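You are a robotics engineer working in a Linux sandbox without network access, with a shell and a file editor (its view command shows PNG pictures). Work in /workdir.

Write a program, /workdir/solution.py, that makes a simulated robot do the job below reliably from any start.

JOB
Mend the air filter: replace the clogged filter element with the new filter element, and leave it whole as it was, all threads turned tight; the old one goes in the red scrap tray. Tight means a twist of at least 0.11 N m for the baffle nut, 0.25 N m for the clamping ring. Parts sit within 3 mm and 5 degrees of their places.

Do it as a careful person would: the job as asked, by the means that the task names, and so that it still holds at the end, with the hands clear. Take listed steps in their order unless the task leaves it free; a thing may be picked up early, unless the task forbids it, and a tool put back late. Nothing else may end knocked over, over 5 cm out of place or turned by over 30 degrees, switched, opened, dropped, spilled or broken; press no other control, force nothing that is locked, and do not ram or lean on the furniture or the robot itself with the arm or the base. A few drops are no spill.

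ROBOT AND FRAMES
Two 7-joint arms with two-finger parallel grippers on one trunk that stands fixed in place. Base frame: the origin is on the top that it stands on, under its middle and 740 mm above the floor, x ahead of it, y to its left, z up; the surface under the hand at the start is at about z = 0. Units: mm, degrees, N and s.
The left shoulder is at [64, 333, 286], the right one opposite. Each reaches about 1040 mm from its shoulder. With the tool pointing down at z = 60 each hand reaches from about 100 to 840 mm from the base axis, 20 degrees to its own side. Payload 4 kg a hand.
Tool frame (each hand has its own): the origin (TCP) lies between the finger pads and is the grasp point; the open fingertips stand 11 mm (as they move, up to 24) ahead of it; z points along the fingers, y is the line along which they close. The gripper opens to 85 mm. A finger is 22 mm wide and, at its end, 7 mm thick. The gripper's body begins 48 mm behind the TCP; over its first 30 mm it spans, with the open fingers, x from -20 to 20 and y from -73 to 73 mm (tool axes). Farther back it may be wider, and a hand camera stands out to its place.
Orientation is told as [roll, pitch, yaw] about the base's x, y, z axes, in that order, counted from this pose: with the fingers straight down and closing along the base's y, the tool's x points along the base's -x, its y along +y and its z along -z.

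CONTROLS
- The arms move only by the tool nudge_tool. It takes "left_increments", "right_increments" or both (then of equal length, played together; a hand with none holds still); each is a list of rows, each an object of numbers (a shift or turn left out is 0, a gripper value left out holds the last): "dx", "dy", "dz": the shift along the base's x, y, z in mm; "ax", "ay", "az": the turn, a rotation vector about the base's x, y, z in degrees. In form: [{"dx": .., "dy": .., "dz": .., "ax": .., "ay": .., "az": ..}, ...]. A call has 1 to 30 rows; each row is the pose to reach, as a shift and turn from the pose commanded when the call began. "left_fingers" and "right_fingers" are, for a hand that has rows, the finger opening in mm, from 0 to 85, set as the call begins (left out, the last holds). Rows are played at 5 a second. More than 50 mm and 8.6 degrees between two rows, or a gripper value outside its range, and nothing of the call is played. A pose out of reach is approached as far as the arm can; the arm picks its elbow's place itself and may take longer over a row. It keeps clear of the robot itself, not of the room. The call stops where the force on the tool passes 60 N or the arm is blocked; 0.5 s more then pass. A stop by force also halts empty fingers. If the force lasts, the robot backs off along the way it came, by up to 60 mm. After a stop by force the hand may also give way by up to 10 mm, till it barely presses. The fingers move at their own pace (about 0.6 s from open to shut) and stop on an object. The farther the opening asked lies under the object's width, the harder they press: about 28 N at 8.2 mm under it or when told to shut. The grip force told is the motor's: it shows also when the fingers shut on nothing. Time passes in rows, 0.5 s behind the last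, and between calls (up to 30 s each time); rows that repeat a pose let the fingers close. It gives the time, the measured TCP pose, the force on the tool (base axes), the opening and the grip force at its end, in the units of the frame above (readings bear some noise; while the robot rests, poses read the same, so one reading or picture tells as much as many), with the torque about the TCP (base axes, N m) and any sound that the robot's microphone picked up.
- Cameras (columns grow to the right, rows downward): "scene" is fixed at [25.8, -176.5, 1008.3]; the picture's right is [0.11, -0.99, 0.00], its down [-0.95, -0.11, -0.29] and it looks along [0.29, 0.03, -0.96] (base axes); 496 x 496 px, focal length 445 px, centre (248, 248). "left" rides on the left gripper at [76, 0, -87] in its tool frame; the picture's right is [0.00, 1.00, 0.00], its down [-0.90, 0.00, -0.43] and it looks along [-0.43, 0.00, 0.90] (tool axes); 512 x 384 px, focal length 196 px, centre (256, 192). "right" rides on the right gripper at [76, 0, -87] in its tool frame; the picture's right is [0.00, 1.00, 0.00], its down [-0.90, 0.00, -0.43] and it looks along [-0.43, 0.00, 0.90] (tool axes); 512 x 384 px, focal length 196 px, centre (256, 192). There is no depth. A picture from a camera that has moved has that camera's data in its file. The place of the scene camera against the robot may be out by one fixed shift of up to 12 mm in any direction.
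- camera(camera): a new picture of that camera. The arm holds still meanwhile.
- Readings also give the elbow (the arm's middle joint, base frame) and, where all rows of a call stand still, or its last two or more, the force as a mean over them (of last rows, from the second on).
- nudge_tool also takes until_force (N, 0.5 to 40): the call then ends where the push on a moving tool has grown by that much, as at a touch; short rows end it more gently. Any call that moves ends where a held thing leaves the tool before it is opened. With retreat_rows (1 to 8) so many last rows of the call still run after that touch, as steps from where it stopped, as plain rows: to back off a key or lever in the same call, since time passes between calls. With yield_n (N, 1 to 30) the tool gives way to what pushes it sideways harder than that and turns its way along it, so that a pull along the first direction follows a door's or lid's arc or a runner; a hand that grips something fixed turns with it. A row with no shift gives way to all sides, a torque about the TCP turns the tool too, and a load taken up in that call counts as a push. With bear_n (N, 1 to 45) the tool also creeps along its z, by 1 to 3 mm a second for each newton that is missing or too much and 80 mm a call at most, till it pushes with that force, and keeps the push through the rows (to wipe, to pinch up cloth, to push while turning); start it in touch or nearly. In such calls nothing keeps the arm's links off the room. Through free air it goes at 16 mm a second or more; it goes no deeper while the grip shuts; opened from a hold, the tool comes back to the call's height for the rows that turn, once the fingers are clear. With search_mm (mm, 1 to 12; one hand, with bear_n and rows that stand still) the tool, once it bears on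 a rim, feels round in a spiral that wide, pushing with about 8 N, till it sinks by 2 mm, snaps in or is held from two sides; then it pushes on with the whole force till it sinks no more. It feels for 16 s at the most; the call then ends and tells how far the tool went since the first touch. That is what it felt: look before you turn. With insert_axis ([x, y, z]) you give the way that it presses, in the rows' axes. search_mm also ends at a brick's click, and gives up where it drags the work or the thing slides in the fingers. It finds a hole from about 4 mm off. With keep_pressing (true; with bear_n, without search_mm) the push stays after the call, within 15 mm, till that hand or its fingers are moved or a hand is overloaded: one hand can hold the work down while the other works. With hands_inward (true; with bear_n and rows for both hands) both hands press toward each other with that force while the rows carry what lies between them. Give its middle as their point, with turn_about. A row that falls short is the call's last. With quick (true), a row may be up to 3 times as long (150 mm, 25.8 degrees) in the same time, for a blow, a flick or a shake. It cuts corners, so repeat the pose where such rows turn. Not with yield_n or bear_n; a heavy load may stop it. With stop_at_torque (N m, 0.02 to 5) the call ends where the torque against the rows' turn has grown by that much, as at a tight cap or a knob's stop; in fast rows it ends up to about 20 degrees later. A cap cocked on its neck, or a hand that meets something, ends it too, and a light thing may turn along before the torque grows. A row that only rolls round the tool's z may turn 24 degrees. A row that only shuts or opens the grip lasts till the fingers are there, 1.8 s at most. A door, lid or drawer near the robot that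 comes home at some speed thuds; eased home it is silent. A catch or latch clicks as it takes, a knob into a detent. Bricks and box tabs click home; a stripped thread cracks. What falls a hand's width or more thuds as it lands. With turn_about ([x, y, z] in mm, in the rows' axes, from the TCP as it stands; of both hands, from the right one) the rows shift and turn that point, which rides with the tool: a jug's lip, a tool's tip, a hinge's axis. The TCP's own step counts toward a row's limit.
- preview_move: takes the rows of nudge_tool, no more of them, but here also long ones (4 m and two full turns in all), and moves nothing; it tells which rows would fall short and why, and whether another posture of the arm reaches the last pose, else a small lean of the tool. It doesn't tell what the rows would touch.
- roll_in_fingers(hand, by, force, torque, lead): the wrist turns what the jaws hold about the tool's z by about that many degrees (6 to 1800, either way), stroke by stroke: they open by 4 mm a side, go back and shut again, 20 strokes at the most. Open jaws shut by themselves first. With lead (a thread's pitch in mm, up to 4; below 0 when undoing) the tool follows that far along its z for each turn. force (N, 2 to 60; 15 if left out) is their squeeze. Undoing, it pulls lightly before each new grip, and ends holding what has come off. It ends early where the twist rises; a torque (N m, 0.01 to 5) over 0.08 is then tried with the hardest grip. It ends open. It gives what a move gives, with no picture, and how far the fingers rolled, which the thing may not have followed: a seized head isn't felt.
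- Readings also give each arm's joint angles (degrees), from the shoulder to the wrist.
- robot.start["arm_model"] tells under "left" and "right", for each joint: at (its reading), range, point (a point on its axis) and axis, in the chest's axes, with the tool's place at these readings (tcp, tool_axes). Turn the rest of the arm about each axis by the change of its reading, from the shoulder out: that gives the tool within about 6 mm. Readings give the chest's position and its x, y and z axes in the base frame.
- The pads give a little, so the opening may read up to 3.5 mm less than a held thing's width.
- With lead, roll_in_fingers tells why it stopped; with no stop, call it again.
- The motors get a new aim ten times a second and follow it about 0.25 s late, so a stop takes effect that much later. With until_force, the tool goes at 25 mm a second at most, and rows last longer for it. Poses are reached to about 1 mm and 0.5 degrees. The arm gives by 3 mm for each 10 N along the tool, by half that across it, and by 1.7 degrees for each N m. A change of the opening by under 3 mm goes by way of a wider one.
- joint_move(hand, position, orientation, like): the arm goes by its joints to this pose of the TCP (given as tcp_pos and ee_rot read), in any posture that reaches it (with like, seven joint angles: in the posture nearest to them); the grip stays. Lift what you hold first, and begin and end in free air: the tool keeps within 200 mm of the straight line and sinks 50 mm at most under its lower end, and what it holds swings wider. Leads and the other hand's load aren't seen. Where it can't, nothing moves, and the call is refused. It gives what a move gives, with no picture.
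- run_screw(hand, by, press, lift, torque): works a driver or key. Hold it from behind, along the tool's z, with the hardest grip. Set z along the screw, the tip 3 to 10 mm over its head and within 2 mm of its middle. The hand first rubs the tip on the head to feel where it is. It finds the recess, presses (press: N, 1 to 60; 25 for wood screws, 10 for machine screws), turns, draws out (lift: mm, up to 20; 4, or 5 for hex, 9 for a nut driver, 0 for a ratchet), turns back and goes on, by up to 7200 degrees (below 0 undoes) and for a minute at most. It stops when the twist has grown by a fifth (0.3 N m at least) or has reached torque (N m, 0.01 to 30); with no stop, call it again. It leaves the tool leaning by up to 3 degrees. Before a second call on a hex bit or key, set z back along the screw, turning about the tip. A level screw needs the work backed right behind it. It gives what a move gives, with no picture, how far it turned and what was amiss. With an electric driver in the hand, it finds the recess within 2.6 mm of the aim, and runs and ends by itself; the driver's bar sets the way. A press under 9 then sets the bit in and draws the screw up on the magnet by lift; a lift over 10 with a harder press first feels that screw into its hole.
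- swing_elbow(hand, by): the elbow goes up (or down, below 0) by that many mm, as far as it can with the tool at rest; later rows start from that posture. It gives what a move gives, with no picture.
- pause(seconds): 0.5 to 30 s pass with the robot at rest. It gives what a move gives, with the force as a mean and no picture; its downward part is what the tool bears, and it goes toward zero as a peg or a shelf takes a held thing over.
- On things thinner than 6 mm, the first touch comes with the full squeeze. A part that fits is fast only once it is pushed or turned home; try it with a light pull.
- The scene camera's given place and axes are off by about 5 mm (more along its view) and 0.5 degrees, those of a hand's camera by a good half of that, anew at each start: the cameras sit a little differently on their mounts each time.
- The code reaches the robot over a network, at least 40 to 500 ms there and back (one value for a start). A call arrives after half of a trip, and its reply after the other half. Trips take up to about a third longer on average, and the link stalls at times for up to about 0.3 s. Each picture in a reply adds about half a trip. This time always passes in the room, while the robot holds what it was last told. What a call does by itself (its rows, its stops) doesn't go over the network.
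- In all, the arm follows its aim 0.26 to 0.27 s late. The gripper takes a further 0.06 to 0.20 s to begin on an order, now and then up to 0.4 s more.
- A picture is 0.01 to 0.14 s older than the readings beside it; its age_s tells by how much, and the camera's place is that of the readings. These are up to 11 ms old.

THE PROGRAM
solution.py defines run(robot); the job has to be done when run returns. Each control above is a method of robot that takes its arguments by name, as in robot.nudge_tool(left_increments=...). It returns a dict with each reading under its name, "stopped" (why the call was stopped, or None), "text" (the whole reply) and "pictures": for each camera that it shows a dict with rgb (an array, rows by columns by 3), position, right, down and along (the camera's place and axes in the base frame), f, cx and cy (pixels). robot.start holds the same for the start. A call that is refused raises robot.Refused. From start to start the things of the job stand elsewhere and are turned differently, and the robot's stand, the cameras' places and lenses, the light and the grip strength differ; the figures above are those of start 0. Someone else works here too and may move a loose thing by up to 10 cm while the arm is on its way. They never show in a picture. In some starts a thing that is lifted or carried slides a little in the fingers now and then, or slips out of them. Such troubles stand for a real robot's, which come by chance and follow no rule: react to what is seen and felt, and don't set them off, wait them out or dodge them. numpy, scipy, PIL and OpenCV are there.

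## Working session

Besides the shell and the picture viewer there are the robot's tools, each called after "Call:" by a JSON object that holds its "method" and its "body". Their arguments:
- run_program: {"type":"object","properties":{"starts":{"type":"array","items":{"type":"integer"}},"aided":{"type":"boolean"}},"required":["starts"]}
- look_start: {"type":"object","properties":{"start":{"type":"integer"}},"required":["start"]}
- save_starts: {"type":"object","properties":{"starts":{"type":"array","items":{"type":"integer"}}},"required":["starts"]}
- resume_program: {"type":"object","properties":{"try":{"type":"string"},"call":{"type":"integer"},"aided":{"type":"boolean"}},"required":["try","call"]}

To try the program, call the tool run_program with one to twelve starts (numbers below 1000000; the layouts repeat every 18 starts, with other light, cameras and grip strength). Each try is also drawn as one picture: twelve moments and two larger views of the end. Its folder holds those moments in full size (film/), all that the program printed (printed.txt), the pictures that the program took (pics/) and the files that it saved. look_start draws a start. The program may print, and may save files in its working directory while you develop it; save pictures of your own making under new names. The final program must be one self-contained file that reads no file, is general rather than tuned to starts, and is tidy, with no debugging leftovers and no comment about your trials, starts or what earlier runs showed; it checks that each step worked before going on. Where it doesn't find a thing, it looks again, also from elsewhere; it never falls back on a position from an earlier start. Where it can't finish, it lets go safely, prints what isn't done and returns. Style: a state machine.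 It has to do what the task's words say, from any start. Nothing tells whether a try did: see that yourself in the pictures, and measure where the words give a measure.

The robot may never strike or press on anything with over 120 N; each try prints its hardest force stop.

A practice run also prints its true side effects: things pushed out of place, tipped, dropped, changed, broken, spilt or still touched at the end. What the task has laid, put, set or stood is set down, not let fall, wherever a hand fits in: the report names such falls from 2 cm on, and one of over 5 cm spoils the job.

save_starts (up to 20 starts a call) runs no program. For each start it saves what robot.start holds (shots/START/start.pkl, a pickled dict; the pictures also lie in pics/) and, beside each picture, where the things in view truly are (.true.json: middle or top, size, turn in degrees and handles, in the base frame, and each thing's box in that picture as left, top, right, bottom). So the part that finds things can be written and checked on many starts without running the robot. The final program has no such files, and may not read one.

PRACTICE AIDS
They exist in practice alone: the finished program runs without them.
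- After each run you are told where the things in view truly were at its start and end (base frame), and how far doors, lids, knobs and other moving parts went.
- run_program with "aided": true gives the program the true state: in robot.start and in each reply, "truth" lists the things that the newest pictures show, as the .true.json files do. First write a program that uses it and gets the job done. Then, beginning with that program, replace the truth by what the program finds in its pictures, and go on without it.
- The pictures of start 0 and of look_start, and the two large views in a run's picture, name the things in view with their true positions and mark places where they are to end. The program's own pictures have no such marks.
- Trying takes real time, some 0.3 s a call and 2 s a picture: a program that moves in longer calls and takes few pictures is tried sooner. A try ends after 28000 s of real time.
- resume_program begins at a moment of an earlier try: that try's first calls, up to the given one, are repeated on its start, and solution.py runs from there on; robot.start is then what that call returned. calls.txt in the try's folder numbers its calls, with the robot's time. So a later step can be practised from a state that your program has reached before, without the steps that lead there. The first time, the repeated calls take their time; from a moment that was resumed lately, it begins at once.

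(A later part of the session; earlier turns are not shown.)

```bash
cd /workdir && grep -v '^ ' runs/018_start0/log.txt | grep -v -E 'grip_ring|swing_round|grip_nut|^##' | sed 's/, /,/g; s/the force on the tool changed.*/TOUCH/; s/stopped in row//' | cut -c1-210 | tail -75
```

```text
220 417.6 _run_module_as_main>_run_code>remove_nut>is_fast [199.8,-250.1,133.2] [0.2,-0.1,-101.2] w 22.6 F [0.6,-2.9,1.1] Tz 0.02
221 419.7 _run_module_as_main>_run_code>remove_nut>is_fast [199.0,-249.0,137.1] [-0.1,0.2,-101.5] w 22.6 F [1.0,-0.3,0.7] Tz 0.0 baffnut[199,-248,117,-6,1]
222 420.9 _run_module_as_main>_run_code>remove_nut>is_fast [199.9,-250.2,132.0] [0.1,0.0,-101.5] w 22.6 F [0.5,-3.8,0.9] Tz 0.0 baffnut[200,-250,112,-6,0]
223 422.4 _run_module_as_main>_run_code>remove_nut>lift [198.7,-249.1,142.0] [0.0,0.0,-101.5] w 22.6 F [-0.5,0.3,-0.4] Tz 0.0 baffnut[199,-249,122,-6,0]
224 423.7 _run_module_as_main>_run_code>remove_nut>lift [199.9,-249.1,156.6] [0.0,0.0,-101.5] w 22.6 F [-0.2,0.5,0.3] Tz 0.03 baffnut[200,-249,137,-6,0]
226 429.5 remove_nut>park>bring_over>follow [318.2,-198.6,76.6] [0.2,0.2,116.3] w 22.6 F [0.6,-0.5,0.4] Tz -0.02 baffnut[318,-199,57,-148,0]
227 430.6 remove_nut>park>lower>settle [319.6,-198.5,76.5] [0.0,-0.3,116.1] w 22.6 F [-0.4,0.9,-1.0] Tz 0.01 baffnut[320,-199,56,-148,0]
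228 431.6 remove_nut>park>lower>settle [319.8,-199.5,75.4] [0.2,0.2,116.1] w 22.6 F [0.8,-0.3,-0.4] Tz 0.01 baffnut[320,-200,56,-148,0]
229 433.7 _run_code>remove_nut>park>lower [320.6,-199.5,43.3] [0.2,0.2,116.1] w 22.6 F [0.3,0.3,0.3] Tz 0.02 baffnut[321,-200,23,-148,0]
230 436.8 _run_code>remove_nut>park>lower [320.9,-200.2,29.9] [0.2,0.2,116.1] w 22.6 F [0.4,0.5,0.5] Tz 0.02 baffnut[321,-201,10,-148,0]  12 (left hand): TOUCH
231 438.5 remove_nut>park>let_go>fingers [320.8,-200.2,29.9] [0.2,0.2,116.1] w 41.8 F [0.1,0.0,-0.5] Tz 0.01
232 440.6 _run_code>remove_nut>park>let_go [321.3,-201.4,77.0] [0.2,0.2,116.1] w 42.0 F [0.2,0.7,-0.3] Tz -0.02
233 _run_code>remove_nut>park>look PIC clogelem[200,-250,80,-90,0]
235 443.3 scrap_old>locate_tray>views_of>follow [244.1,-330.1,150.2] [0.0,0.1,105.6] w 41.3 F [0.8,0.8,-0.6] Tz 0.02
236 scrap_old>locate_tray>views_of>look PIC
237 444.9 scrap_old>take_from_filter>go_over>fingers [244.1,-330.2,150.7] [0.0,0.1,105.6] w 43.8 F [-0.9,-0.7,0.2] Tz -0.01
239 447.2 scrap_old>take_from_filter>go_over>follow [200.2,-250.4,145.8] [0.0,-7.9,118.6] w 43.8 F [0.5,0.0,0.3] Tz 0.02
240 450.1 _run_code>scrap_old>take_from_filter>close_on [200.1,-251.4,99.8] [0.0,-8.0,118.5] w 43.8 F [-0.2,0.4,0.9] Tz -0.04
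241 451.1 scrap_old>take_from_filter>close_on>settle [200.3,-251.5,100.3] [0.0,-8.0,118.6] w 43.8 F [-0.1,0.6,-0.2] Tz -0.01
242 452.2 scrap_old>take_from_filter>close_on>settle [201.3,-250.3,100.4] [0.0,-8.0,118.6] w 43.8 F [0.1,-0.7,0.1] Tz -0.02
243 453.3 scrap_old>take_from_filter>close_on>settle [200.3,-250.6,100.0] [0.0,-8.0,118.5] w 43.8 F [0.0,-0.3,0.6] Tz -0.01
244 455.0 scrap_old>take_from_filter>close_on>fingers [200.4,-250.6,100.0] [0.0,-8.0,118.6] w 26.0 F [-0.6,-0.5,1.1] Tz 0.02
245 456.4 _run_code>scrap_old>take_from_filter>lift [200.6,-250.6,109.7] [0.0,-8.0,118.6] w 26.0 F [0.8,-0.2,-0.1] Tz 0.01 clogelem[200,-250,90,-90,0]
246 458.5 _run_code>scrap_old>take_from_filter>lift [201.4,-250.5,163.2] [0.0,-8.0,118.6] w 26.0 F [0.0,-0.4,-0.5] Tz -0.01 clogelem[201,-250,143,-90,0]
248 464.1 _run_code>scrap_old>bring_over>follow [260.1,-385.1,86.3] [0.0,-8.0,-104.7] w 26.0 F [-0.2,-0.2,-0.9] Tz 0.02 clogelem[260,-386,66,47,0]
249 _run_module_as_main>_run_code>scrap_old>look PIC
250 465.4 _run_code>scrap_old>lower>settle [261.3,-383.1,86.2] [-0.1,-8.0,-104.1] w 26.0 F [-1.0,-0.1,-0.3] Tz 0.0 clogelem[261,-384,66,47,0]
251 466.5 _run_code>scrap_old>lower>settle [260.2,-382.2,86.5] [-0.1,-8.0,-104.7] w 26.0 F [0.2,-0.1,-1.2] Tz -0.01 clogelem[260,-383,66,47,0]
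252 467.6 _run_code>scrap_old>lower>settle [260.1,-383.3,85.8] [-0.1,-8.0,-104.1] w 26.0 F [-0.4,-0.6,-1.2] Tz -0.02 clogelem[260,-384,66,47,0]
253 469.7 _run_module_as_main>_run_code>scrap_old>lower [260.0,-382.2,54.4] [-0.1,-8.0,-104.2] w 26.0 F [0.2,-0.2,0.6] Tz -0.01 clogelem[260,-383,34,47,0]
254 473.0 _run_module_as_main>_run_code>scrap_old>lower [260.3,-382.0,40.2] [-0.1,-8.0,-104.2] w 26.0 F [0.7,0.1,0.9] Tz 0.02 clogelem[260,-383,20,47,0]  13 (left hand): TOUCH
255 474.5 _run_code>scrap_old>let_go>fingers [260.4,-382.0,40.1] [-0.1,-8.0,-104.1] w 43.7 F [0.1,0.4,0.6] Tz -0.02
256 476.5 _run_module_as_main>_run_code>scrap_old>let_go [259.7,-381.3,85.4] [-0.1,-8.0,-104.2] w 43.7 F [0.1,-0.2,-0.1] Tz -0.04
258 478.9 take_from_bench>locate>views_of>follow [251.5,-330.5,149.6] [0.2,0.1,-129.8] w 43.7 F [0.0,-0.4,-0.2] Tz -0.02
259 take_from_bench>locate>views_of>look PIC
260 480.0 fit_new>take_from_bench>go_over>fingers [251.5,-330.6,149.4] [0.2,0.1,-129.8] w 43.7 F [0.4,0.0,0.0] Tz 0.01
262 482.0 fit_new>take_from_bench>go_over>follow [285.4,-290.4,80.3] [0.1,-0.1,-144.7] w 43.7 F [0.1,-0.5,1.0] Tz -0.01
263 _run_code>fit_new>take_from_bench>look PIC
264 483.3 _run_module_as_main>_run_code>fit_new>take_from_bench [286.2,-289.9,80.2] [0.1,0.0,-144.7] w 43.7 F [-0.2,-0.3,-0.5] Tz -0.02
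265 484.4 fit_new>take_from_bench>close_on>settle [288.4,-289.6,81.0] [0.1,0.0,-144.7] w 43.7 F [1.1,-0.3,0.2] Tz 0.0
266 487.3 _run_code>fit_new>take_from_bench>close_on [290.0,-289.4,34.2] [0.1,0.0,-144.7] w 43.7 F [-0.6,-0.1,0.1] Tz -0.01
267 488.3 fit_new>take_from_bench>close_on>settle [288.8,-289.6,35.6] [0.1,0.0,-144.7] w 43.7 F [0.3,-0.9,-0.1] Tz 0.0
268 490.0 fit_new>take_from_bench>close_on>fingers [288.8,-289.5,35.4] [0.1,0.0,-144.7] w 26.1 F [-1.0,0.0,0.8] Tz -0.01 newelem[288,-290,16,36,0]
269 491.5 _run_code>fit_new>take_from_bench>lift [288.9,-289.4,45.2] [0.1,0.0,-144.7] w 26.1 F [-0.1,-0.3,-0.8] Tz 0.02 newelem[288,-290,26,36,0]
270 493.1 _run_code>fit_new>take_from_bench>lift [288.8,-288.8,81.7] [0.1,0.0,-144.7] w 26.1 F [0.9,0.2,-0.6] Tz 0.01 newelem[288,-290,62,36,0]
272 495.9 _run_code>fit_new>bring_over>follow [200.5,-248.2,161.7] [0.1,0.0,-151.6] w 25.5 F [-0.2,1.2,0.4] Tz -0.02 newelem[199,-249,142,34,0]
273 496.9 _run_code>fit_new>lower>settle [200.5,-248.3,162.0] [0.1,0.0,-151.6] w 25.5 F [-0.6,0.3,-0.4] Tz 0.0 newelem[199,-249,143,34,0]
274 498.0 _run_code>fit_new>lower>settle [199.8,-249.4,160.6] [0.1,0.0,-151.6] w 25.5 F [-0.9,0.0,-0.3] Tz 0.04 newelem[198,-250,141,34,0]
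275 500.7 _run_module_as_main>_run_code>fit_new>lower [200.5,-249.7,112.4] [0.1,-0.1,-151.6] w 25.5 F [-0.3,0.0,-1.3] Tz -0.02 newelem[199,-250,93,34,0]
276 503.5 _run_module_as_main>_run_code>fit_new>lower [200.5,-249.1,99.5] [0.2,0.1,-151.6] w 25.5 F [2.9,-0.5,1.1] Tz 0.02 newelem[199,-250,80,34,0]  11 (left hand): TOUCH
277 505.1 _run_code>fit_new>let_go>fingers [199.2,-249.5,99.3] [0.2,0.1,-151.6] w 44.1 F [0.4,0.5,0.3] Tz 0.02
278 507.2 _run_module_as_main>_run_code>fit_new>let_go [199.0,-249.6,145.5] [-0.2,0.2,-151.5] w 44.1 F [0.5,0.4,-0.2] Tz 0.02
279 _run_module_as_main>_run_code>fit_new>look PIC
281 509.4 take_from_bench>locate>views_of>follow [267.8,-222.7,150.4] [-0.3,-0.1,-153.8] w 44.1 F [0.9,-0.4,-0.5] Tz 0.01
282 take_from_bench>locate>views_of>look PIC
283 511.5 start_nut>take_from_bench>go_over>fingers [267.7,-222.6,150.1] [-0.3,0.0,-153.8] w 42.0 F [-0.3,0.3,0.0] Tz 0.01
285 515.4 start_nut>take_from_bench>go_over>follow [319.8,-200.5,76.6] [-0.3,-0.1,116.2] w 42.0 F [-0.6,-0.4,-0.9] Tz 0.03 baffnut[239,-157,10,-147,0]
286 _run_code>start_nut>take_from_bench>look PIC
287 _run_code>start_nut>take_from_bench>look PIC
289 518.1 take_from_bench>locate>views_of>follow [295.7,-152.1,151.5] [-0.3,-0.1,116.3] w 42.0 F [-0.1,0.6,0.0] Tz 0.01
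290 take_from_bench>locate>views_of>look PIC
291 519.3 start_nut>take_from_bench>go_over>fingers [295.6,-152.0,151.4] [-0.3,-0.1,116.3] w 42.0 F [-0.3,-0.9,0.0] Tz -0.03
293 521.4 start_nut>take_from_bench>go_over>follow [238.2,-157.6,77.8] [-0.1,-0.1,95.3] w 42.0 F [0.4,-0.7,-0.6] Tz 0.02
294 _run_code>start_nut>take_from_bench>look PIC
295 522.9 _run_module_as_main>_run_code>start_nut>take_from_bench [238.3,-157.7,78.1] [-0.1,-0.1,95.3] w 42.0 F [-0.4,-0.4,-0.2] Tz 0.0
296 523.9 start_nut>take_from_bench>close_on>settle [239.5,-157.3,75.7] [-0.1,-0.1,95.3] w 42.0 F [0.7,0.5,-0.1] Tz -0.01
297 525.0 start_nut>take_from_bench>close_on>settle [239.5,-156.5,75.9] [-0.1,-0.1,95.3] w 42.0 F [0.2,-0.3,-0.7] Tz 0.01
298 526.0 start_nut>take_from_bench>close_on>settle [238.3,-156.5,76.9] [-0.1,0.4,95.3] w 42.0 F [-0.9,-0.7,-0.8] Tz 0.0
299 527.1 start_nut>take_from_bench>close_on>settle [238.1,-156.4,76.1] [0.2,0.1,95.0] w 42.0 F [-0.3,-0.6,0.8] Tz -0.01
300 528.1 start_nut>take_from_bench>close_on>settle [239.3,-158.2,77.5] [0.2,0.2,95.0] w 42.0 F [1.2,0.1,-0.3] Tz -0.04
301 531.0 _run_code>start_nut>take_from_bench>close_on [239.4,-157.0,30.4] [0.2,0.1,95.0] w 42.0 F [-0.3,-0.1,0.4] Tz 0.0
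302 532.7 start_nut>take_from_bench>close_on>fingers [239.4,-157.1,30.6] [0.2,0.2,95.0] w 22.8 F [0.5,0.5,0.2] Tz 0.02
303 534.2 _run_code>start_nut>take_from_bench>lift [238.8,-157.7,40.9] [0.2,0.2,95.0] w 22.8 F [-0.4,-0.4,0.1] Tz -0.01 baffnut[239,-158,21,-147,0]
304 535.8 _run_code>start_nut>take_from_bench>lift [239.7,-157.0,75.8] [0.2,0.2,95.0] w 22.8 F [0.4,0.1,-0.7] Tz 0.02 baffnut[240,-157,55,-147,0]
306 539.3 _run_code>start_nut>bring_over>follow [223.7,-194.9,167.1] [0.3,-0.2,161.3] w 10.6 F [0.4,0.1,-0.4] Tz 0.01 baffnut[243,-132,10,103,180] heard: thud  13 (left hand): the held thing left the tool; the 
```

```bash
cd /workdir; wc -l src/*.py dev/*; cat src/a_head.py src/b_parts.py src/c_view.py
```

```text
   63 src/a_head.py
   78 src/b_parts.py
  129 src/c_view.py
  116 src/d_find.py
  154 src/e_hand.py
   88 src/f_bench.py
  309 src/g_work.py
  299 src/h_job.py
    2 src/z_run.py
   62 dev/base.py
    4 dev/build.sh
   10 dev/e1.py
   26 dev/e10.py
   19 dev/e11.py
   11 dev/e12.py
   19 dev/e2.py
   32 dev/e3.py
   29 dev/e4.py
   34 dev/e5.py
   31 dev/e6.py
   11 dev/e7.py
   31 dev/e8.py
   21 dev/e9.py
   33 dev/foot.py
   35 dev/kin.py
   21 dev/lib.py
   18 dev/mont.py
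   36 dev/vis.py
 1721 total
"""Replaces the element of an air filter.

The left arm undoes the clamping ring, sets bowl, guard and ring aside together,
undoes the baffle nut, lays the clogged element in the scrap tray, and builds the
filter up again round the new element. Units: mm, degrees, N and N m.
"""
import math
from dataclasses import dataclass, replace

import cv2
import numpy as np
from scipy import ndimage
from scipy.optimize import least_squares
from scipy.spatial.transform import Rotation

UP = np.array([0.0, 0.0, 1.0])


class Trouble(Exception):
    """A step did not work."""


# ---------------------------------------------------------------- geometry

def heading(angle):
    return np.array([math.cos(math.radians(angle)), math.sin(math.radians(angle)), 0.0])


def bearing(vector):
    return math.degrees(math.atan2(vector[1], vector[0]))


def wrap(angle):
    return (angle + 180.0) % 360.0 - 180.0


def flat(point):
    return np.array([point[0], point[1], 0.0])


def apart(first, second):
    return math.hypot(first[0] - second[0], first[1] - second[1])


def turned(vector):
    return Rotation.from_rotvec(vector, degrees=True).as_matrix()


def drum(radius, low, high):
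    """Points on both rims of an upright cylinder."""
    angles = np.linspace(0.0, 2.0 * np.pi, 36, endpoint=False)
    return np.array([[radius * math.cos(a), radius * math.sin(a), z] for z in (low, high) for a in angles])


def block(half_x, half_y, low, high):
    return np.array([[sx * half_x, sy * half_y, z] for z in (low, high) for sx in (-1, 1) for sy in (-1, 1)], float)


def placed(bodies, position, yaw=0.0):
    rotation = turned(UP * yaw)
    return [body @ rotation.T + position for body in bodies]


# ---------------------------------------------------------------- the parts

@dataclass(frozen=True, eq=False)
class Shape:
    """Convex bodies about the part's foot, their material, and a flat patch to search for."""
    bodies: list
    material: str
    patch: np.ndarray
    patch_material: str
    period: float = 0.0
    holes: tuple = ()
    fill: float = 0.75

    def yaws(self):
        return np.arange(0.0, self.period, 15.0) if self.period else [0.0]


def lying(bodies, length, height):
    """The same bodies on their side, with their axis along x."""
    return [(body - UP * length / 2.0) @ turned([0.0, 90.0, 0.0]).T + UP * height for body in bodies]


NIPPLE_BODY = drum(4.7, 87.0, 100.0)
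STACK_BODIES = [drum(30.0, 0.0, 19.0), drum(22.5, 19.0, 64.0), np.r_[drum(20.0, 64.0, 74.0), drum(13.0, 74.0, 86.0)],
                NIPPLE_BODY]
NUT_BODIES = [drum(15.5, 0.0, 4.0), drum(11.4, 4.0, 20.0)]
ELEMENT_BODIES = [drum(13.0, 0.0, 32.0)]
HEAD_BODIES = [block(40.0, 60.0, 0.0, 9.0), block(31.0, 31.0, 6.0, 56.0), block(11.0, 41.0, 20.0, 44.0),
               drum(26.0, 56.0, 70.0), drum(3.0, 70.0, 110.0)]
STACK_SEAT, ELEMENT_SEAT, NUT_SEAT = 60.0, 64.0, 96.0

TRAY_WALLS = [block(2.0, 45.0, 0.0, 25.0) + [side * 53.0, 0.0, 0.0] for side in (-1, 1)] + \
             [block(55.0, 2.0, 0.0, 25.0) + [0.0, side * 43.0, 0.0] for side in (-1, 1)]
TRAY_FLOOR = 4.0

PLATE = Shape([block(40.0, 60.0, 6.0, 6.0)], "grey", block(40.0, 60.0, 6.0, 6.0), "grey", 180.0)
TRAY = Shape([block(54.0, 44.0, 0.0, 25.0)], "red", block(55.0, 45.0, 18.0, 18.0), "red", 180.0)
STACK = Shape(STACK_BODIES[:3], "foreign", drum(5.5, 94.0, 94.0), "bronze")
NIPPLE = Shape([NIPPLE_BODY], "bronze", drum(5.5, 94.0, 94.0), "bronze")
NUT = Shape(NUT_BODIES, "grey", drum(14.5, 8.0, 8.0), "grey", holes=(drum(3.2, 20.0, 20.0),))
NEW_ELEMENT = Shape(ELEMENT_BODIES, "bronze", drum(14.0, 16.0, 16.0), "brown",
                    holes=(drum(8.0, 32.0, 32.0),), fill=0.35)
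OLD_ELEMENT = Shape(ELEMENT_BODIES, "sooty", drum(14.0, 16.0, 16.0), "sooty")


@dataclass
class Sighting:
    shape: Shape
    at: np.ndarray
    yaw: float = 0.0
    score: float = 0.0

    def bodies(self):
        return placed(self.shape.bodies, self.at, self.yaw)


@dataclass(eq=False)
class Part:
    """A part that gets handled: how it is held, and where it is now."""
    name: str
    shape: Shape
    seat: float         # height of its foot when it is on the filter
    pad: float          # height over its foot at which the middle of the pads takes it
    width: float        # what the fingers read on it
    opening: float      # how far they open to pass over it
    lift: float         # how far it has to rise from its seat to be off the filter
    place: str = "filter"
    seen: Sighting = None

    @property
    def radius(self):
        return float(max(np.abs(body[:, 0]).max() for body in self.shape.bodies))

    @property
    def height(self):
        return float(max(body[:, 2].max() for body in self.shape.bodies))


# ---------------------------------------------------------------- pictures

def ramp(values, low, high):
    return np.clip((values - low) / (high - low), 0.0, 1.0).astype(np.float32)


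class View:
    """A picture, its camera's place, and how much each pixel looks like each material."""

    def __init__(self, picture, opening=None, mount=np.zeros(6)):
        self.rgb = picture["rgb"].astype(np.float32)
        self.focal = picture["f"]
        self.centre = np.array([picture["cx"], picture["cy"]]) - 0.5
        self.told = (np.array(picture["position"], float),
                     np.array([picture["right"], picture["down"], picture["along"]], float).T)
        self.remount(mount)
        self.clear = self._unhidden(opening)
        self._tell_materials()

    def remount(self, mount):
        """Corrects the camera's place by a shift and a turn in its own axes."""
        origin, axes = self.told
        self.origin = origin + axes @ mount[:3]
        self.axes = axes @ turned(mount[3:])

    def _unhidden(self, opening):
        rows, columns = np.indices(self.rgb.shape[:2])
        if opening is None:
            return np.ones(rows.shape, np.float32)
        aside = np.abs(columns - self.centre[0]) / self.focal
        below = (rows - self.centre[1]) / self.focal
        over_fingers = below < 0.07 + 0.6 * np.maximum(0.0, aside - 0.46)
        between_fingers = (aside < opening / 272.0 - 0.03) & (below < 0.55)
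        return (over_fingers | between_fingers).astype(np.float32)

    def _tell_materials(self):
        """Colours are judged against the bench's wood, which takes out the camera's cast."""
        logs = np.log(cv2.GaussianBlur(self.rgb, (0, 0), 0.7) + 6.0)
        warm, yellow, light = logs[..., 0] - logs[..., 1], logs[..., 1] - logs[..., 2], logs.mean(axis=2)
        woody = ((light > 4.0) & (warm + yellow > 0.39) & (np.abs(warm - 0.22) < 0.14)
                 & (np.abs(yellow - 0.34) < 0.14))
        if woody.sum() < 200:
            warm, yellow, light = warm - 0.2, yellow - 0.32, light - 4.9
        else:
            counts, warms, yellows = np.histogram2d(warm[woody], yellow[woody], 28, ((0.08, 0.36), (0.2, 0.48)))
            i, j = np.unravel_index(cv2.GaussianBlur(counts, (0, 0), 2.0).argmax(), counts.shape)
            woody &= np.hypot(warm - warms[i], yellow - yellows[j]) < 0.08
            warm, yellow, light = (channel - np.median(channel[woody]) for channel in (warm, yellow, light))
        pale = -0.55 * warm - 0.83 * yellow
        streak = cv2.morphologyEx(light, cv2.MORPH_BLACKHAT, np.ones((9, 9), np.uint8))
        self.shares = {"red": ramp(np.minimum(warm, warm - yellow + 0.1), 0.14, 0.34),
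                       "bronze": ramp(np.minimum(yellow, yellow - warm + 0.14), 0.08, 0.2),
                       "grey": ramp(pale, 0.09, 0.21),
                       "dark": ramp(-light, 0.95, 1.35)}
        self.shares["foreign"] = np.max(list(self.shares.values()), axis=0)
        self.shares["bare"] = ((self.shares["foreign"] < 0.4) & (streak < 0.32)).astype(np.float32)
        self.shares["depth"] = -light / 0.8
        self.shares["brown"] = np.maximum(self.shares["bronze"], ramp(-light, 0.6, 1.0) * (1.0 - self.shares["red"]))
        self.shares["blue"] = ramp(pale, 0.38, 0.52)
        self.shares["sooty"] = ramp(-light - np.maximum(warm, 0.0), 0.55, 0.95)

    def material(self, name):
        return self.shares[name] * self.clear

    def project(self, points):
        local = (np.asarray(points) - self.origin) @ self.axes
        return self.centre + self.focal * local[..., :2] / np.maximum(local[..., 2:], 1.0)

    def at_height(self, pixel, height):
        ray = self.axes @ np.append((np.asarray(pixel) - self.centre) / self.focal, 1.0)
        return self.origin + ray * (height - self.origin[2]) / min(ray[2], -1e-3)

    @staticmethod
    def sample(image, pixels):
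        """The image's values at these pixels, 0 outside it."""
        where = np.moveaxis(pixels[..., ::-1], -1, 0)
        return ndimage.map_coordinates(image, where, order=1, mode="constant")

    def mask(self, bodies, grow=0):
        image = np.zeros(self.rgb.shape[:2], np.uint8)
        for body in bodies:
            hull = cv2.convexHull(np.clip(self.project(body), -4000, 4000).astype(np.float32))
            cv2.fillConvexPoly(image, np.round(hull * 16).astype(np.int32), 1, shift=4)
        if grow:
            image = cv2.dilate(image, cv2.getStructuringElement(cv2.MORPH_ELLIPSE, (2 * grow + 1,) * 2))
        return image > 0

    def outline(self, bodies, hidden_by=()):
        """Points on the visible outline of these bodies, with its outward normals in the picture."""
        shapes = [self.project(body).astype(np.float32) for body in list(bodies) + list(hidden_by)]
        hulls = [cv2.convexHull(shape, returnPoints=False).ravel() for shape in shapes]
        points, normals = [], []
        for index, body in enumerate(bodies):
            shape, hull = shapes[index], hulls[index]
            others = [(shapes[k][hulls[k]], 0.0 if k < len(bodies) else -3.0)
                      for k in range(len(shapes)) if k != index]
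            for start, end in zip(hull, np.roll(hull, -1)):
                side = shape[end] - shape[start]
                length = float(np.hypot(*side))
                if not 1e-3 < length < 2000.0:
                    continue
                count = max(1, round(length / 2.0))
                for share in (np.arange(count) + 0.5) / count:
                    pixel = tuple(float(v) for v in shape[start] + share * side)
                    if all(cv2.pointPolygonTest(other, pixel, True) < margin for other, margin in others):
                        points.append(body[start] + share * (body[end] - body[start]))
                        normals.append([side[1] / length, -side[0] / length])
        return np.reshape(points, (-1, 3)), np.reshape(normals, (-1, 2))

    def edges(self, points, normals, material, reach):
        """Where the material ends along each normal: pixels, and which of them were found."""
        pixels = self.project(points)
        steps = np.arange(-reach - 2.5, reach + 2.6, 0.5)
        lines = pixels[:, None] + steps[:, None] * normals[:, None]
        drop = ndimage.correlate1d(self.sample(material, lines), [0.2] * 5 + [0.0] + [-0.2] * 5, mode="nearest")
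        best = (drop - 0.02 * np.abs(steps))[:, 5:-5].argmax(axis=1) + 5
        found = drop[np.arange(len(best)), best] > 0.4
        across = np.linspace(-2.5, 2.5, 11)
        lines = pixels[:, None] + (steps[best][:, None] + across)[..., None] * normals[:, None]
        colours = np.stack([self.sample(self.rgb[..., k], lines) for k in range(3)], axis=-1)
        inner, outer = colours[:, :2].mean(axis=1), colours[:, -2:].mean(axis=1)
        contrast = inner - outer
        share = np.einsum("nkc,nc->nk", colours - outer[:, None], contrast)
        share /= np.maximum((contrast ** 2).sum(axis=1), 1.0)[:, None]
        offsets = steps[best] + np.clip(5.5 * (np.clip(share, -0.2, 1.2).mean(axis=1) - 0.5), -1.5, 1.5)
        found &= self.sample(self.clear, lines).min(axis=1) > 0.99
        return pixels + offsets[:, None] * normals, found
```

```bash
cd /workdir; cat src/d_find.py src/e_hand.py
```

```text
# ---------------------------------------------------------------- finding things

def likely_places(view, shape, centre, span, hidden_by, count):
    """Places and turns at which the shape's patch stands out from its surroundings."""
    cell = 3.0 if shape.period else 1.5
    size = float(np.linalg.norm(shape.patch[:, :2], axis=1).max())
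    ticks = np.arange(-span - size, span + size + cell, cell)
    grid = np.stack(np.broadcast_arrays(ticks[:, None], ticks, shape.patch[0, 2]), axis=-1) + centre
    seen = view.sample(view.material(shape.patch_material) * ~view.mask(hidden_by), view.project(grid))
    half = int((size + 10.0) / cell) + 1
    scores = []
    for yaw in shape.yaws():
        corners = (shape.patch @ turned(UP * yaw).T)[:, 1::-1] / cell + half
        inside = np.zeros((2 * half + 1,) * 2, np.uint8)
        cv2.fillConvexPoly(inside, cv2.convexHull(np.round(corners).astype(np.int32)), 1)
        gap = ndimage.distance_transform_edt(1 - inside) * cell
        around = (gap > 2.0) & (gap < 10.0)
        kernel = inside / inside.sum() - around / around.sum()
        scores.append(cv2.filter2D(seen, -1, kernel.astype(np.float32), borderType=cv2.BORDER_CONSTANT))
    best = np.max(scores, axis=0)
    peaks = np.argwhere((best == ndimage.maximum_filter(best, half)) & (best > 0.25))
    peaks = sorted(peaks.tolist(), key=lambda peak: -best[tuple(peak)])[:count]
    turns = np.argmax(scores, axis=0)
    return [Sighting(shape, flat(grid[i, j]) + UP * centre[2], shape.yaws()[turns[i, j]]) for i, j in peaks]


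def trace(view, thing, covers, reach):
    """The thing's visible outline and hole: model points, normals, pixels of the edges, and which were found."""
    parts = []
    for bodies, material in ((thing.shape.bodies, thing.shape.material), (thing.shape.holes, "depth")):
        points, normals = view.outline(placed(bodies, thing.at, thing.yaw), covers)
        visible = view.sample(view.clear, view.project(points) + 3.0 * normals) > 0.99
        points, normals = points[visible], normals[visible]
        parts.append((points, normals, *view.edges(points, normals, view.material(material), reach)))
    return [np.concatenate(arrays) for arrays in zip(*parts)]


def fit(view, guess, hidden_by=(), reaches=(7, 4, 2, 2)):
    """Moves a guess on its level until its outline lies on the picture's edges, and scores it."""
    thing, shape = replace(guess, score=0.0), guess.shape
    for reach in reaches:
        covers = hidden_by(thing.at, thing.yaw) if callable(hidden_by) else hidden_by
        points, normals, pixels, found = trace(view, thing, covers, reach)
        if found.sum() < 10 or np.linalg.eigvalsh(normals[found].T @ normals[found])[0] < 2.5:
            return thing
        offsets = points[found] - thing.at

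        def misses(change):
            moved = offsets @ turned(UP * change[2]).T + thing.at + flat(change)
            gaps = ((view.project(moved) - pixels[found]) * normals[found]).sum(axis=1)
            return np.r_[gaps, change[2] * (0.01 if shape.period else 10.0)]

        solved = least_squares(misses, np.zeros(3), loss="cauchy" if reach < 3 else "soft_l1", f_scale=0.7)
        thing = Sighting(shape, thing.at + flat(solved.x), thing.yaw + (solved.x[2] if shape.period else 0.0))
    whole = view.mask(thing.bodies())
    inside = whole & ~view.mask(covers) & (view.clear > 0)
    if inside.sum() > 0.25 * whole.sum():
        on_edge = np.exp(-0.5 * (solved.fun[:-1] / 1.3) ** 2).sum() / len(found)
        thing.score = float(on_edge * min(1.0, view.material(shape.material)[inside].mean() / shape.fill))
    return thing


def search(view, shapes, centre, span, hidden_by=(), count=5):
    """Sightings of any of these shapes within span of centre, on its level, the best first."""
    plain = () if callable(hidden_by) else hidden_by
    fits = [fit(view, replace(guess, yaw=guess.yaw + extra), hidden_by)
            for shape in shapes for guess in likely_places(view, shape, centre, span, plain, count)
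            for extra in np.arange(0.0, shape.period or 1.0, 90.0)]
    return sorted((found for found in fits if apart(found.at, centre) <= 1.42 * span), key=lambda found: -found.score)


def tower(at, yaw):
    """What stands on the filter's plate when the filter is whole."""
    return placed(HEAD_BODIES[1:], at, yaw) + placed(STACK_BODIES, at + UP * STACK_SEAT)


def find_filter(view):
    """The plate that bears the filter's blue head, or None."""
    def blueness(plate):
        head = view.mask(placed(HEAD_BODIES[1:2], plate.at, plate.yaw))
        return view.material("blue")[head].mean() if plate.score > 0.6 else 0.0

    best = max(search(view, [PLATE], np.array([350.0, 0.0, 0.0]), 600.0, tower, count=8), key=blueness, default=None)
    return best if best and blueness(best) > 0.13 else None


def calibrate(views, plate):
    """Fits the filter's place and the error of the hand camera's mount to views from several sides."""
    state = np.r_[plate.at[:2], plate.yaw, np.zeros(9)]
    for reach in (8, 5, 3, 2, 2):
        at, traces = flat(state), []
        for view in views:
            view.remount(state[3:9])
            for kind, bodies, covers, material in (
                    (0, placed(PLATE.bodies, at, state[2]), tower(at, state[2]), "grey"),
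                    (1, placed(NIPPLE.bodies, at + UP * STACK_SEAT), (), "bronze")):
                points, normals = view.outline(bodies, covers)
                pixels, found = view.edges(points, normals, view.material(material), reach)
                own = (points[found] - at) @ turned(UP * state[2])
                traces.append((view, kind, own, normals[found], pixels[found]))

        def misses(values):
            gaps = []
            for view, kind, own, normals, pixels in traces:
                view.remount(values[3:9])
                moved = own @ turned(UP * values[2]).T + flat(values) + UP * kind * values[11]
                gaps.append(((view.project(moved) - pixels) * normals).sum(axis=1) + values[9 + kind])
            return np.concatenate(gaps + [values[3:] * [0.4, 0.4, 0.4, 4.0, 4.0, 4.0, 1.0, 1.0, 0.5]])

        state = least_squares(misses, state, loss="soft_l1", f_scale=0.3).x
    gaps = np.abs(misses(state))
    if (gaps < 1.0).sum() < 60 * len(views):
        raise Trouble("the views of the filter do not agree")
    return Sighting(PLATE, flat(state), state[2]), state[3:9]


# ---------------------------------------------------------------- moving a hand

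@dataclass(frozen=True)
class Pose:
    """The TCP, the turn about the vertical, and the lean about the fingers' closing line."""
    at: np.ndarray
    yaw: float
    tilt: float = 0.0

    def axes(self):
        return turned(UP * self.yaw) @ turned([0.0, self.tilt, 0.0]) @ np.diag([-1.0, 1.0, -1.0])

    def raised(self, by):
        return replace(self, at=self.at + UP * by)

    def level(self, height):
        return replace(self, at=flat(self.at) + UP * height)

    def numbers(self):
        return np.r_[self.at, self.yaw, self.tilt]


def between(start, end, step=45.0, turn=8.0):
    """Evenly spaced poses after start, up to end."""
    change = end.numbers() - start.numbers()
    count = max(1, math.ceil(max(np.linalg.norm(change[:3]) / step, math.hypot(*change[3:]) / turn) - 1e-6))
    rows = start.numbers() + np.outer(np.arange(1, count + 1) / count, change)
    return [Pose(row[:3], row[3], row[4]) for row in rows]


class Lost(Trouble):
    """What the hand held has left it."""


class Hand:
    def __init__(self, robot, side):
        self.robot, self.side = robot, side
        self.reply = robot.start
        self.aim = Pose(self.read("tcp_pos"), self.read("ee_rot")[2], self.read("ee_rot")[1])
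        self.opening = float(self.read("width"))
        joints = np.array(robot.start["arm_model"][side]["point"]) + robot.start["chest position"]
        self.shoulder = np.r_[joints[0, :2], joints[1, 2]]

    def read(self, name):
        return np.array(self.reply[f"{self.side}_{name}"], float)

    def measured(self):
        _, tilt, yaw = self.read("ee_rot")
        return Pose(self.read("tcp_pos"), self.aim.yaw + wrap(yaw - self.aim.yaw), tilt)

    def _rows(self, poses):
        rows, turn = [], np.zeros(3)
        for pose in poses:
            short = Rotation.from_matrix(pose.axes() @ self.aim.axes().T).as_rotvec(degrees=True)
            long = short - 360.0 * short / max(np.linalg.norm(short), 1.0)
            turn = long if np.linalg.norm(long - turn) < np.linalg.norm(short - turn) else short
            rows.append(self._row(pose.at - self.aim.at, turn))
        return rows

    @staticmethod
    def _row(shift, turn):
        return dict(zip(("dx", "dy", "dz", "ax", "ay", "az"), map(float, np.r_[shift, turn])))

    def _nudge(self, rows, **options):
        self.reply = self.robot.nudge_tool(**{f"{self.side}_increments": rows}, **options)

    def play(self, poses, fingers=None, **options):
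        """Runs through the poses. True if a touch or twist that was asked for ended it."""
        if fingers is not None:
            self.opening = options[f"{self.side}_fingers"] = float(fingers)
        poses = list(poses)
        while poses:
            count = 1
            while count < min(30, len(poses)) and abs(poses[count].yaw - self.aim.yaw) < 165.0:
                count += 1
            batch, poses = poses[:count], poses[count:]
            self._nudge(self._rows(batch), **options)
            stop = self.reply["stopped"]
            if stop or "out of reach" in self.reply["text"]:
                self.aim = self._got_to(batch) if stop and "asked" in stop else self.measured()
                if stop and "left the tool" in stop:
                    raise Lost("the part slipped out of the fingers")
                if stop and "asked" in stop:
                    return True
                raise Trouble(stop or "a pose was out of the arm's reach")
            self.aim = batch[-1]
        return False

    def _got_to(self, poses):
        line = [pose for start, end in zip([self.aim] + poses, poses) for pose in between(start, end, 0.2, 0.2)]
        yaw = self.read("ee_rot")[2]
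        return min(line, key=lambda pose: math.hypot(np.linalg.norm(pose.at - self.read("tcp_pos")),
                                                     wrap(pose.yaw - yaw)))

    def go(self, pose, step=45.0, turn=8.0, rest=0, **options):
        return self.play(between(self.aim, pose, step, turn) + [pose] * rest, **options)

    def can_follow(self, poses):
        """Whether the arm gets through these poses without meeting a limit or the robot itself."""
        line = [pose for start, end in zip([self.aim] + poses, poses) for pose in between(start, end, 400.0, 80.0)]
        try:
            reply = self.robot.preview_move(**{f"{self.side}_increments": self._rows(line)})
        except self.robot.Refused:
            return False
        return "fall short" not in reply["text"]

    def jump(self, pose, like):
        """Goes by the joints, for a change of the wrist's posture."""
        try:
            self.reply = self.robot.joint_move(hand=self.side, position=[float(v) for v in pose.at],
                                               orientation=[0.0, float(pose.tilt), float(wrap(pose.yaw))],
                                               like=[float(v) for v in like])
        except self.robot.Refused as refusal:
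            raise Trouble(str(refusal)) from None
        self.aim = pose
        if self.reply["stopped"]:
            self.aim = self.measured()
            raise Trouble(self.reply["stopped"])

    def settle(self, within=0.6, tries=5):
        """Trims the commanded pose until the measured one is where it was meant to be."""
        for _ in range(tries):
            shift = self.aim.at - self.read("tcp_pos")
            axes = Rotation.from_euler("xyz", self.read("ee_rot"), degrees=True).as_matrix() @ np.diag([-1, 1, -1])
            turn = Rotation.from_matrix(self.aim.axes() @ axes.T).as_rotvec(degrees=True)
            if math.hypot(*shift[:2]) < within and abs(shift[2]) < 1.2 and np.linalg.norm(turn) < 0.7:
                return
            self._nudge([self._row(0.7 * np.clip(shift, -5, 5), 0.7 * np.clip(turn, -3, 3))] * 2)
            if self.reply["stopped"]:
                self.aim = self.measured()
                raise (Lost if "left the tool" in self.reply["stopped"] else Trouble)(self.reply["stopped"])

    def fingers(self, opening, rest=3):
        """Sets the fingers and gives the width that they come to."""
        self.play([self.aim] * rest, fingers=opening)
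        return float(self.read("width"))

    def wait(self, seconds=0.5):
        self.reply = self.robot.pause(seconds=seconds)

    def force(self):
        self.wait(0.8)
        return self.read("mean force")

    def twist(self, axis, samples=6):
        """The mean torque on the tool about the vertical through axis."""
        total = 0.0
        for _ in range(samples):
            self.wait()
            lever = (self.read("tcp_pos") - axis) / 1000.0
            total += self.read("ft_torque")[2] + np.cross(lever, self.read("mean force"))[2]
        return total / samples
```

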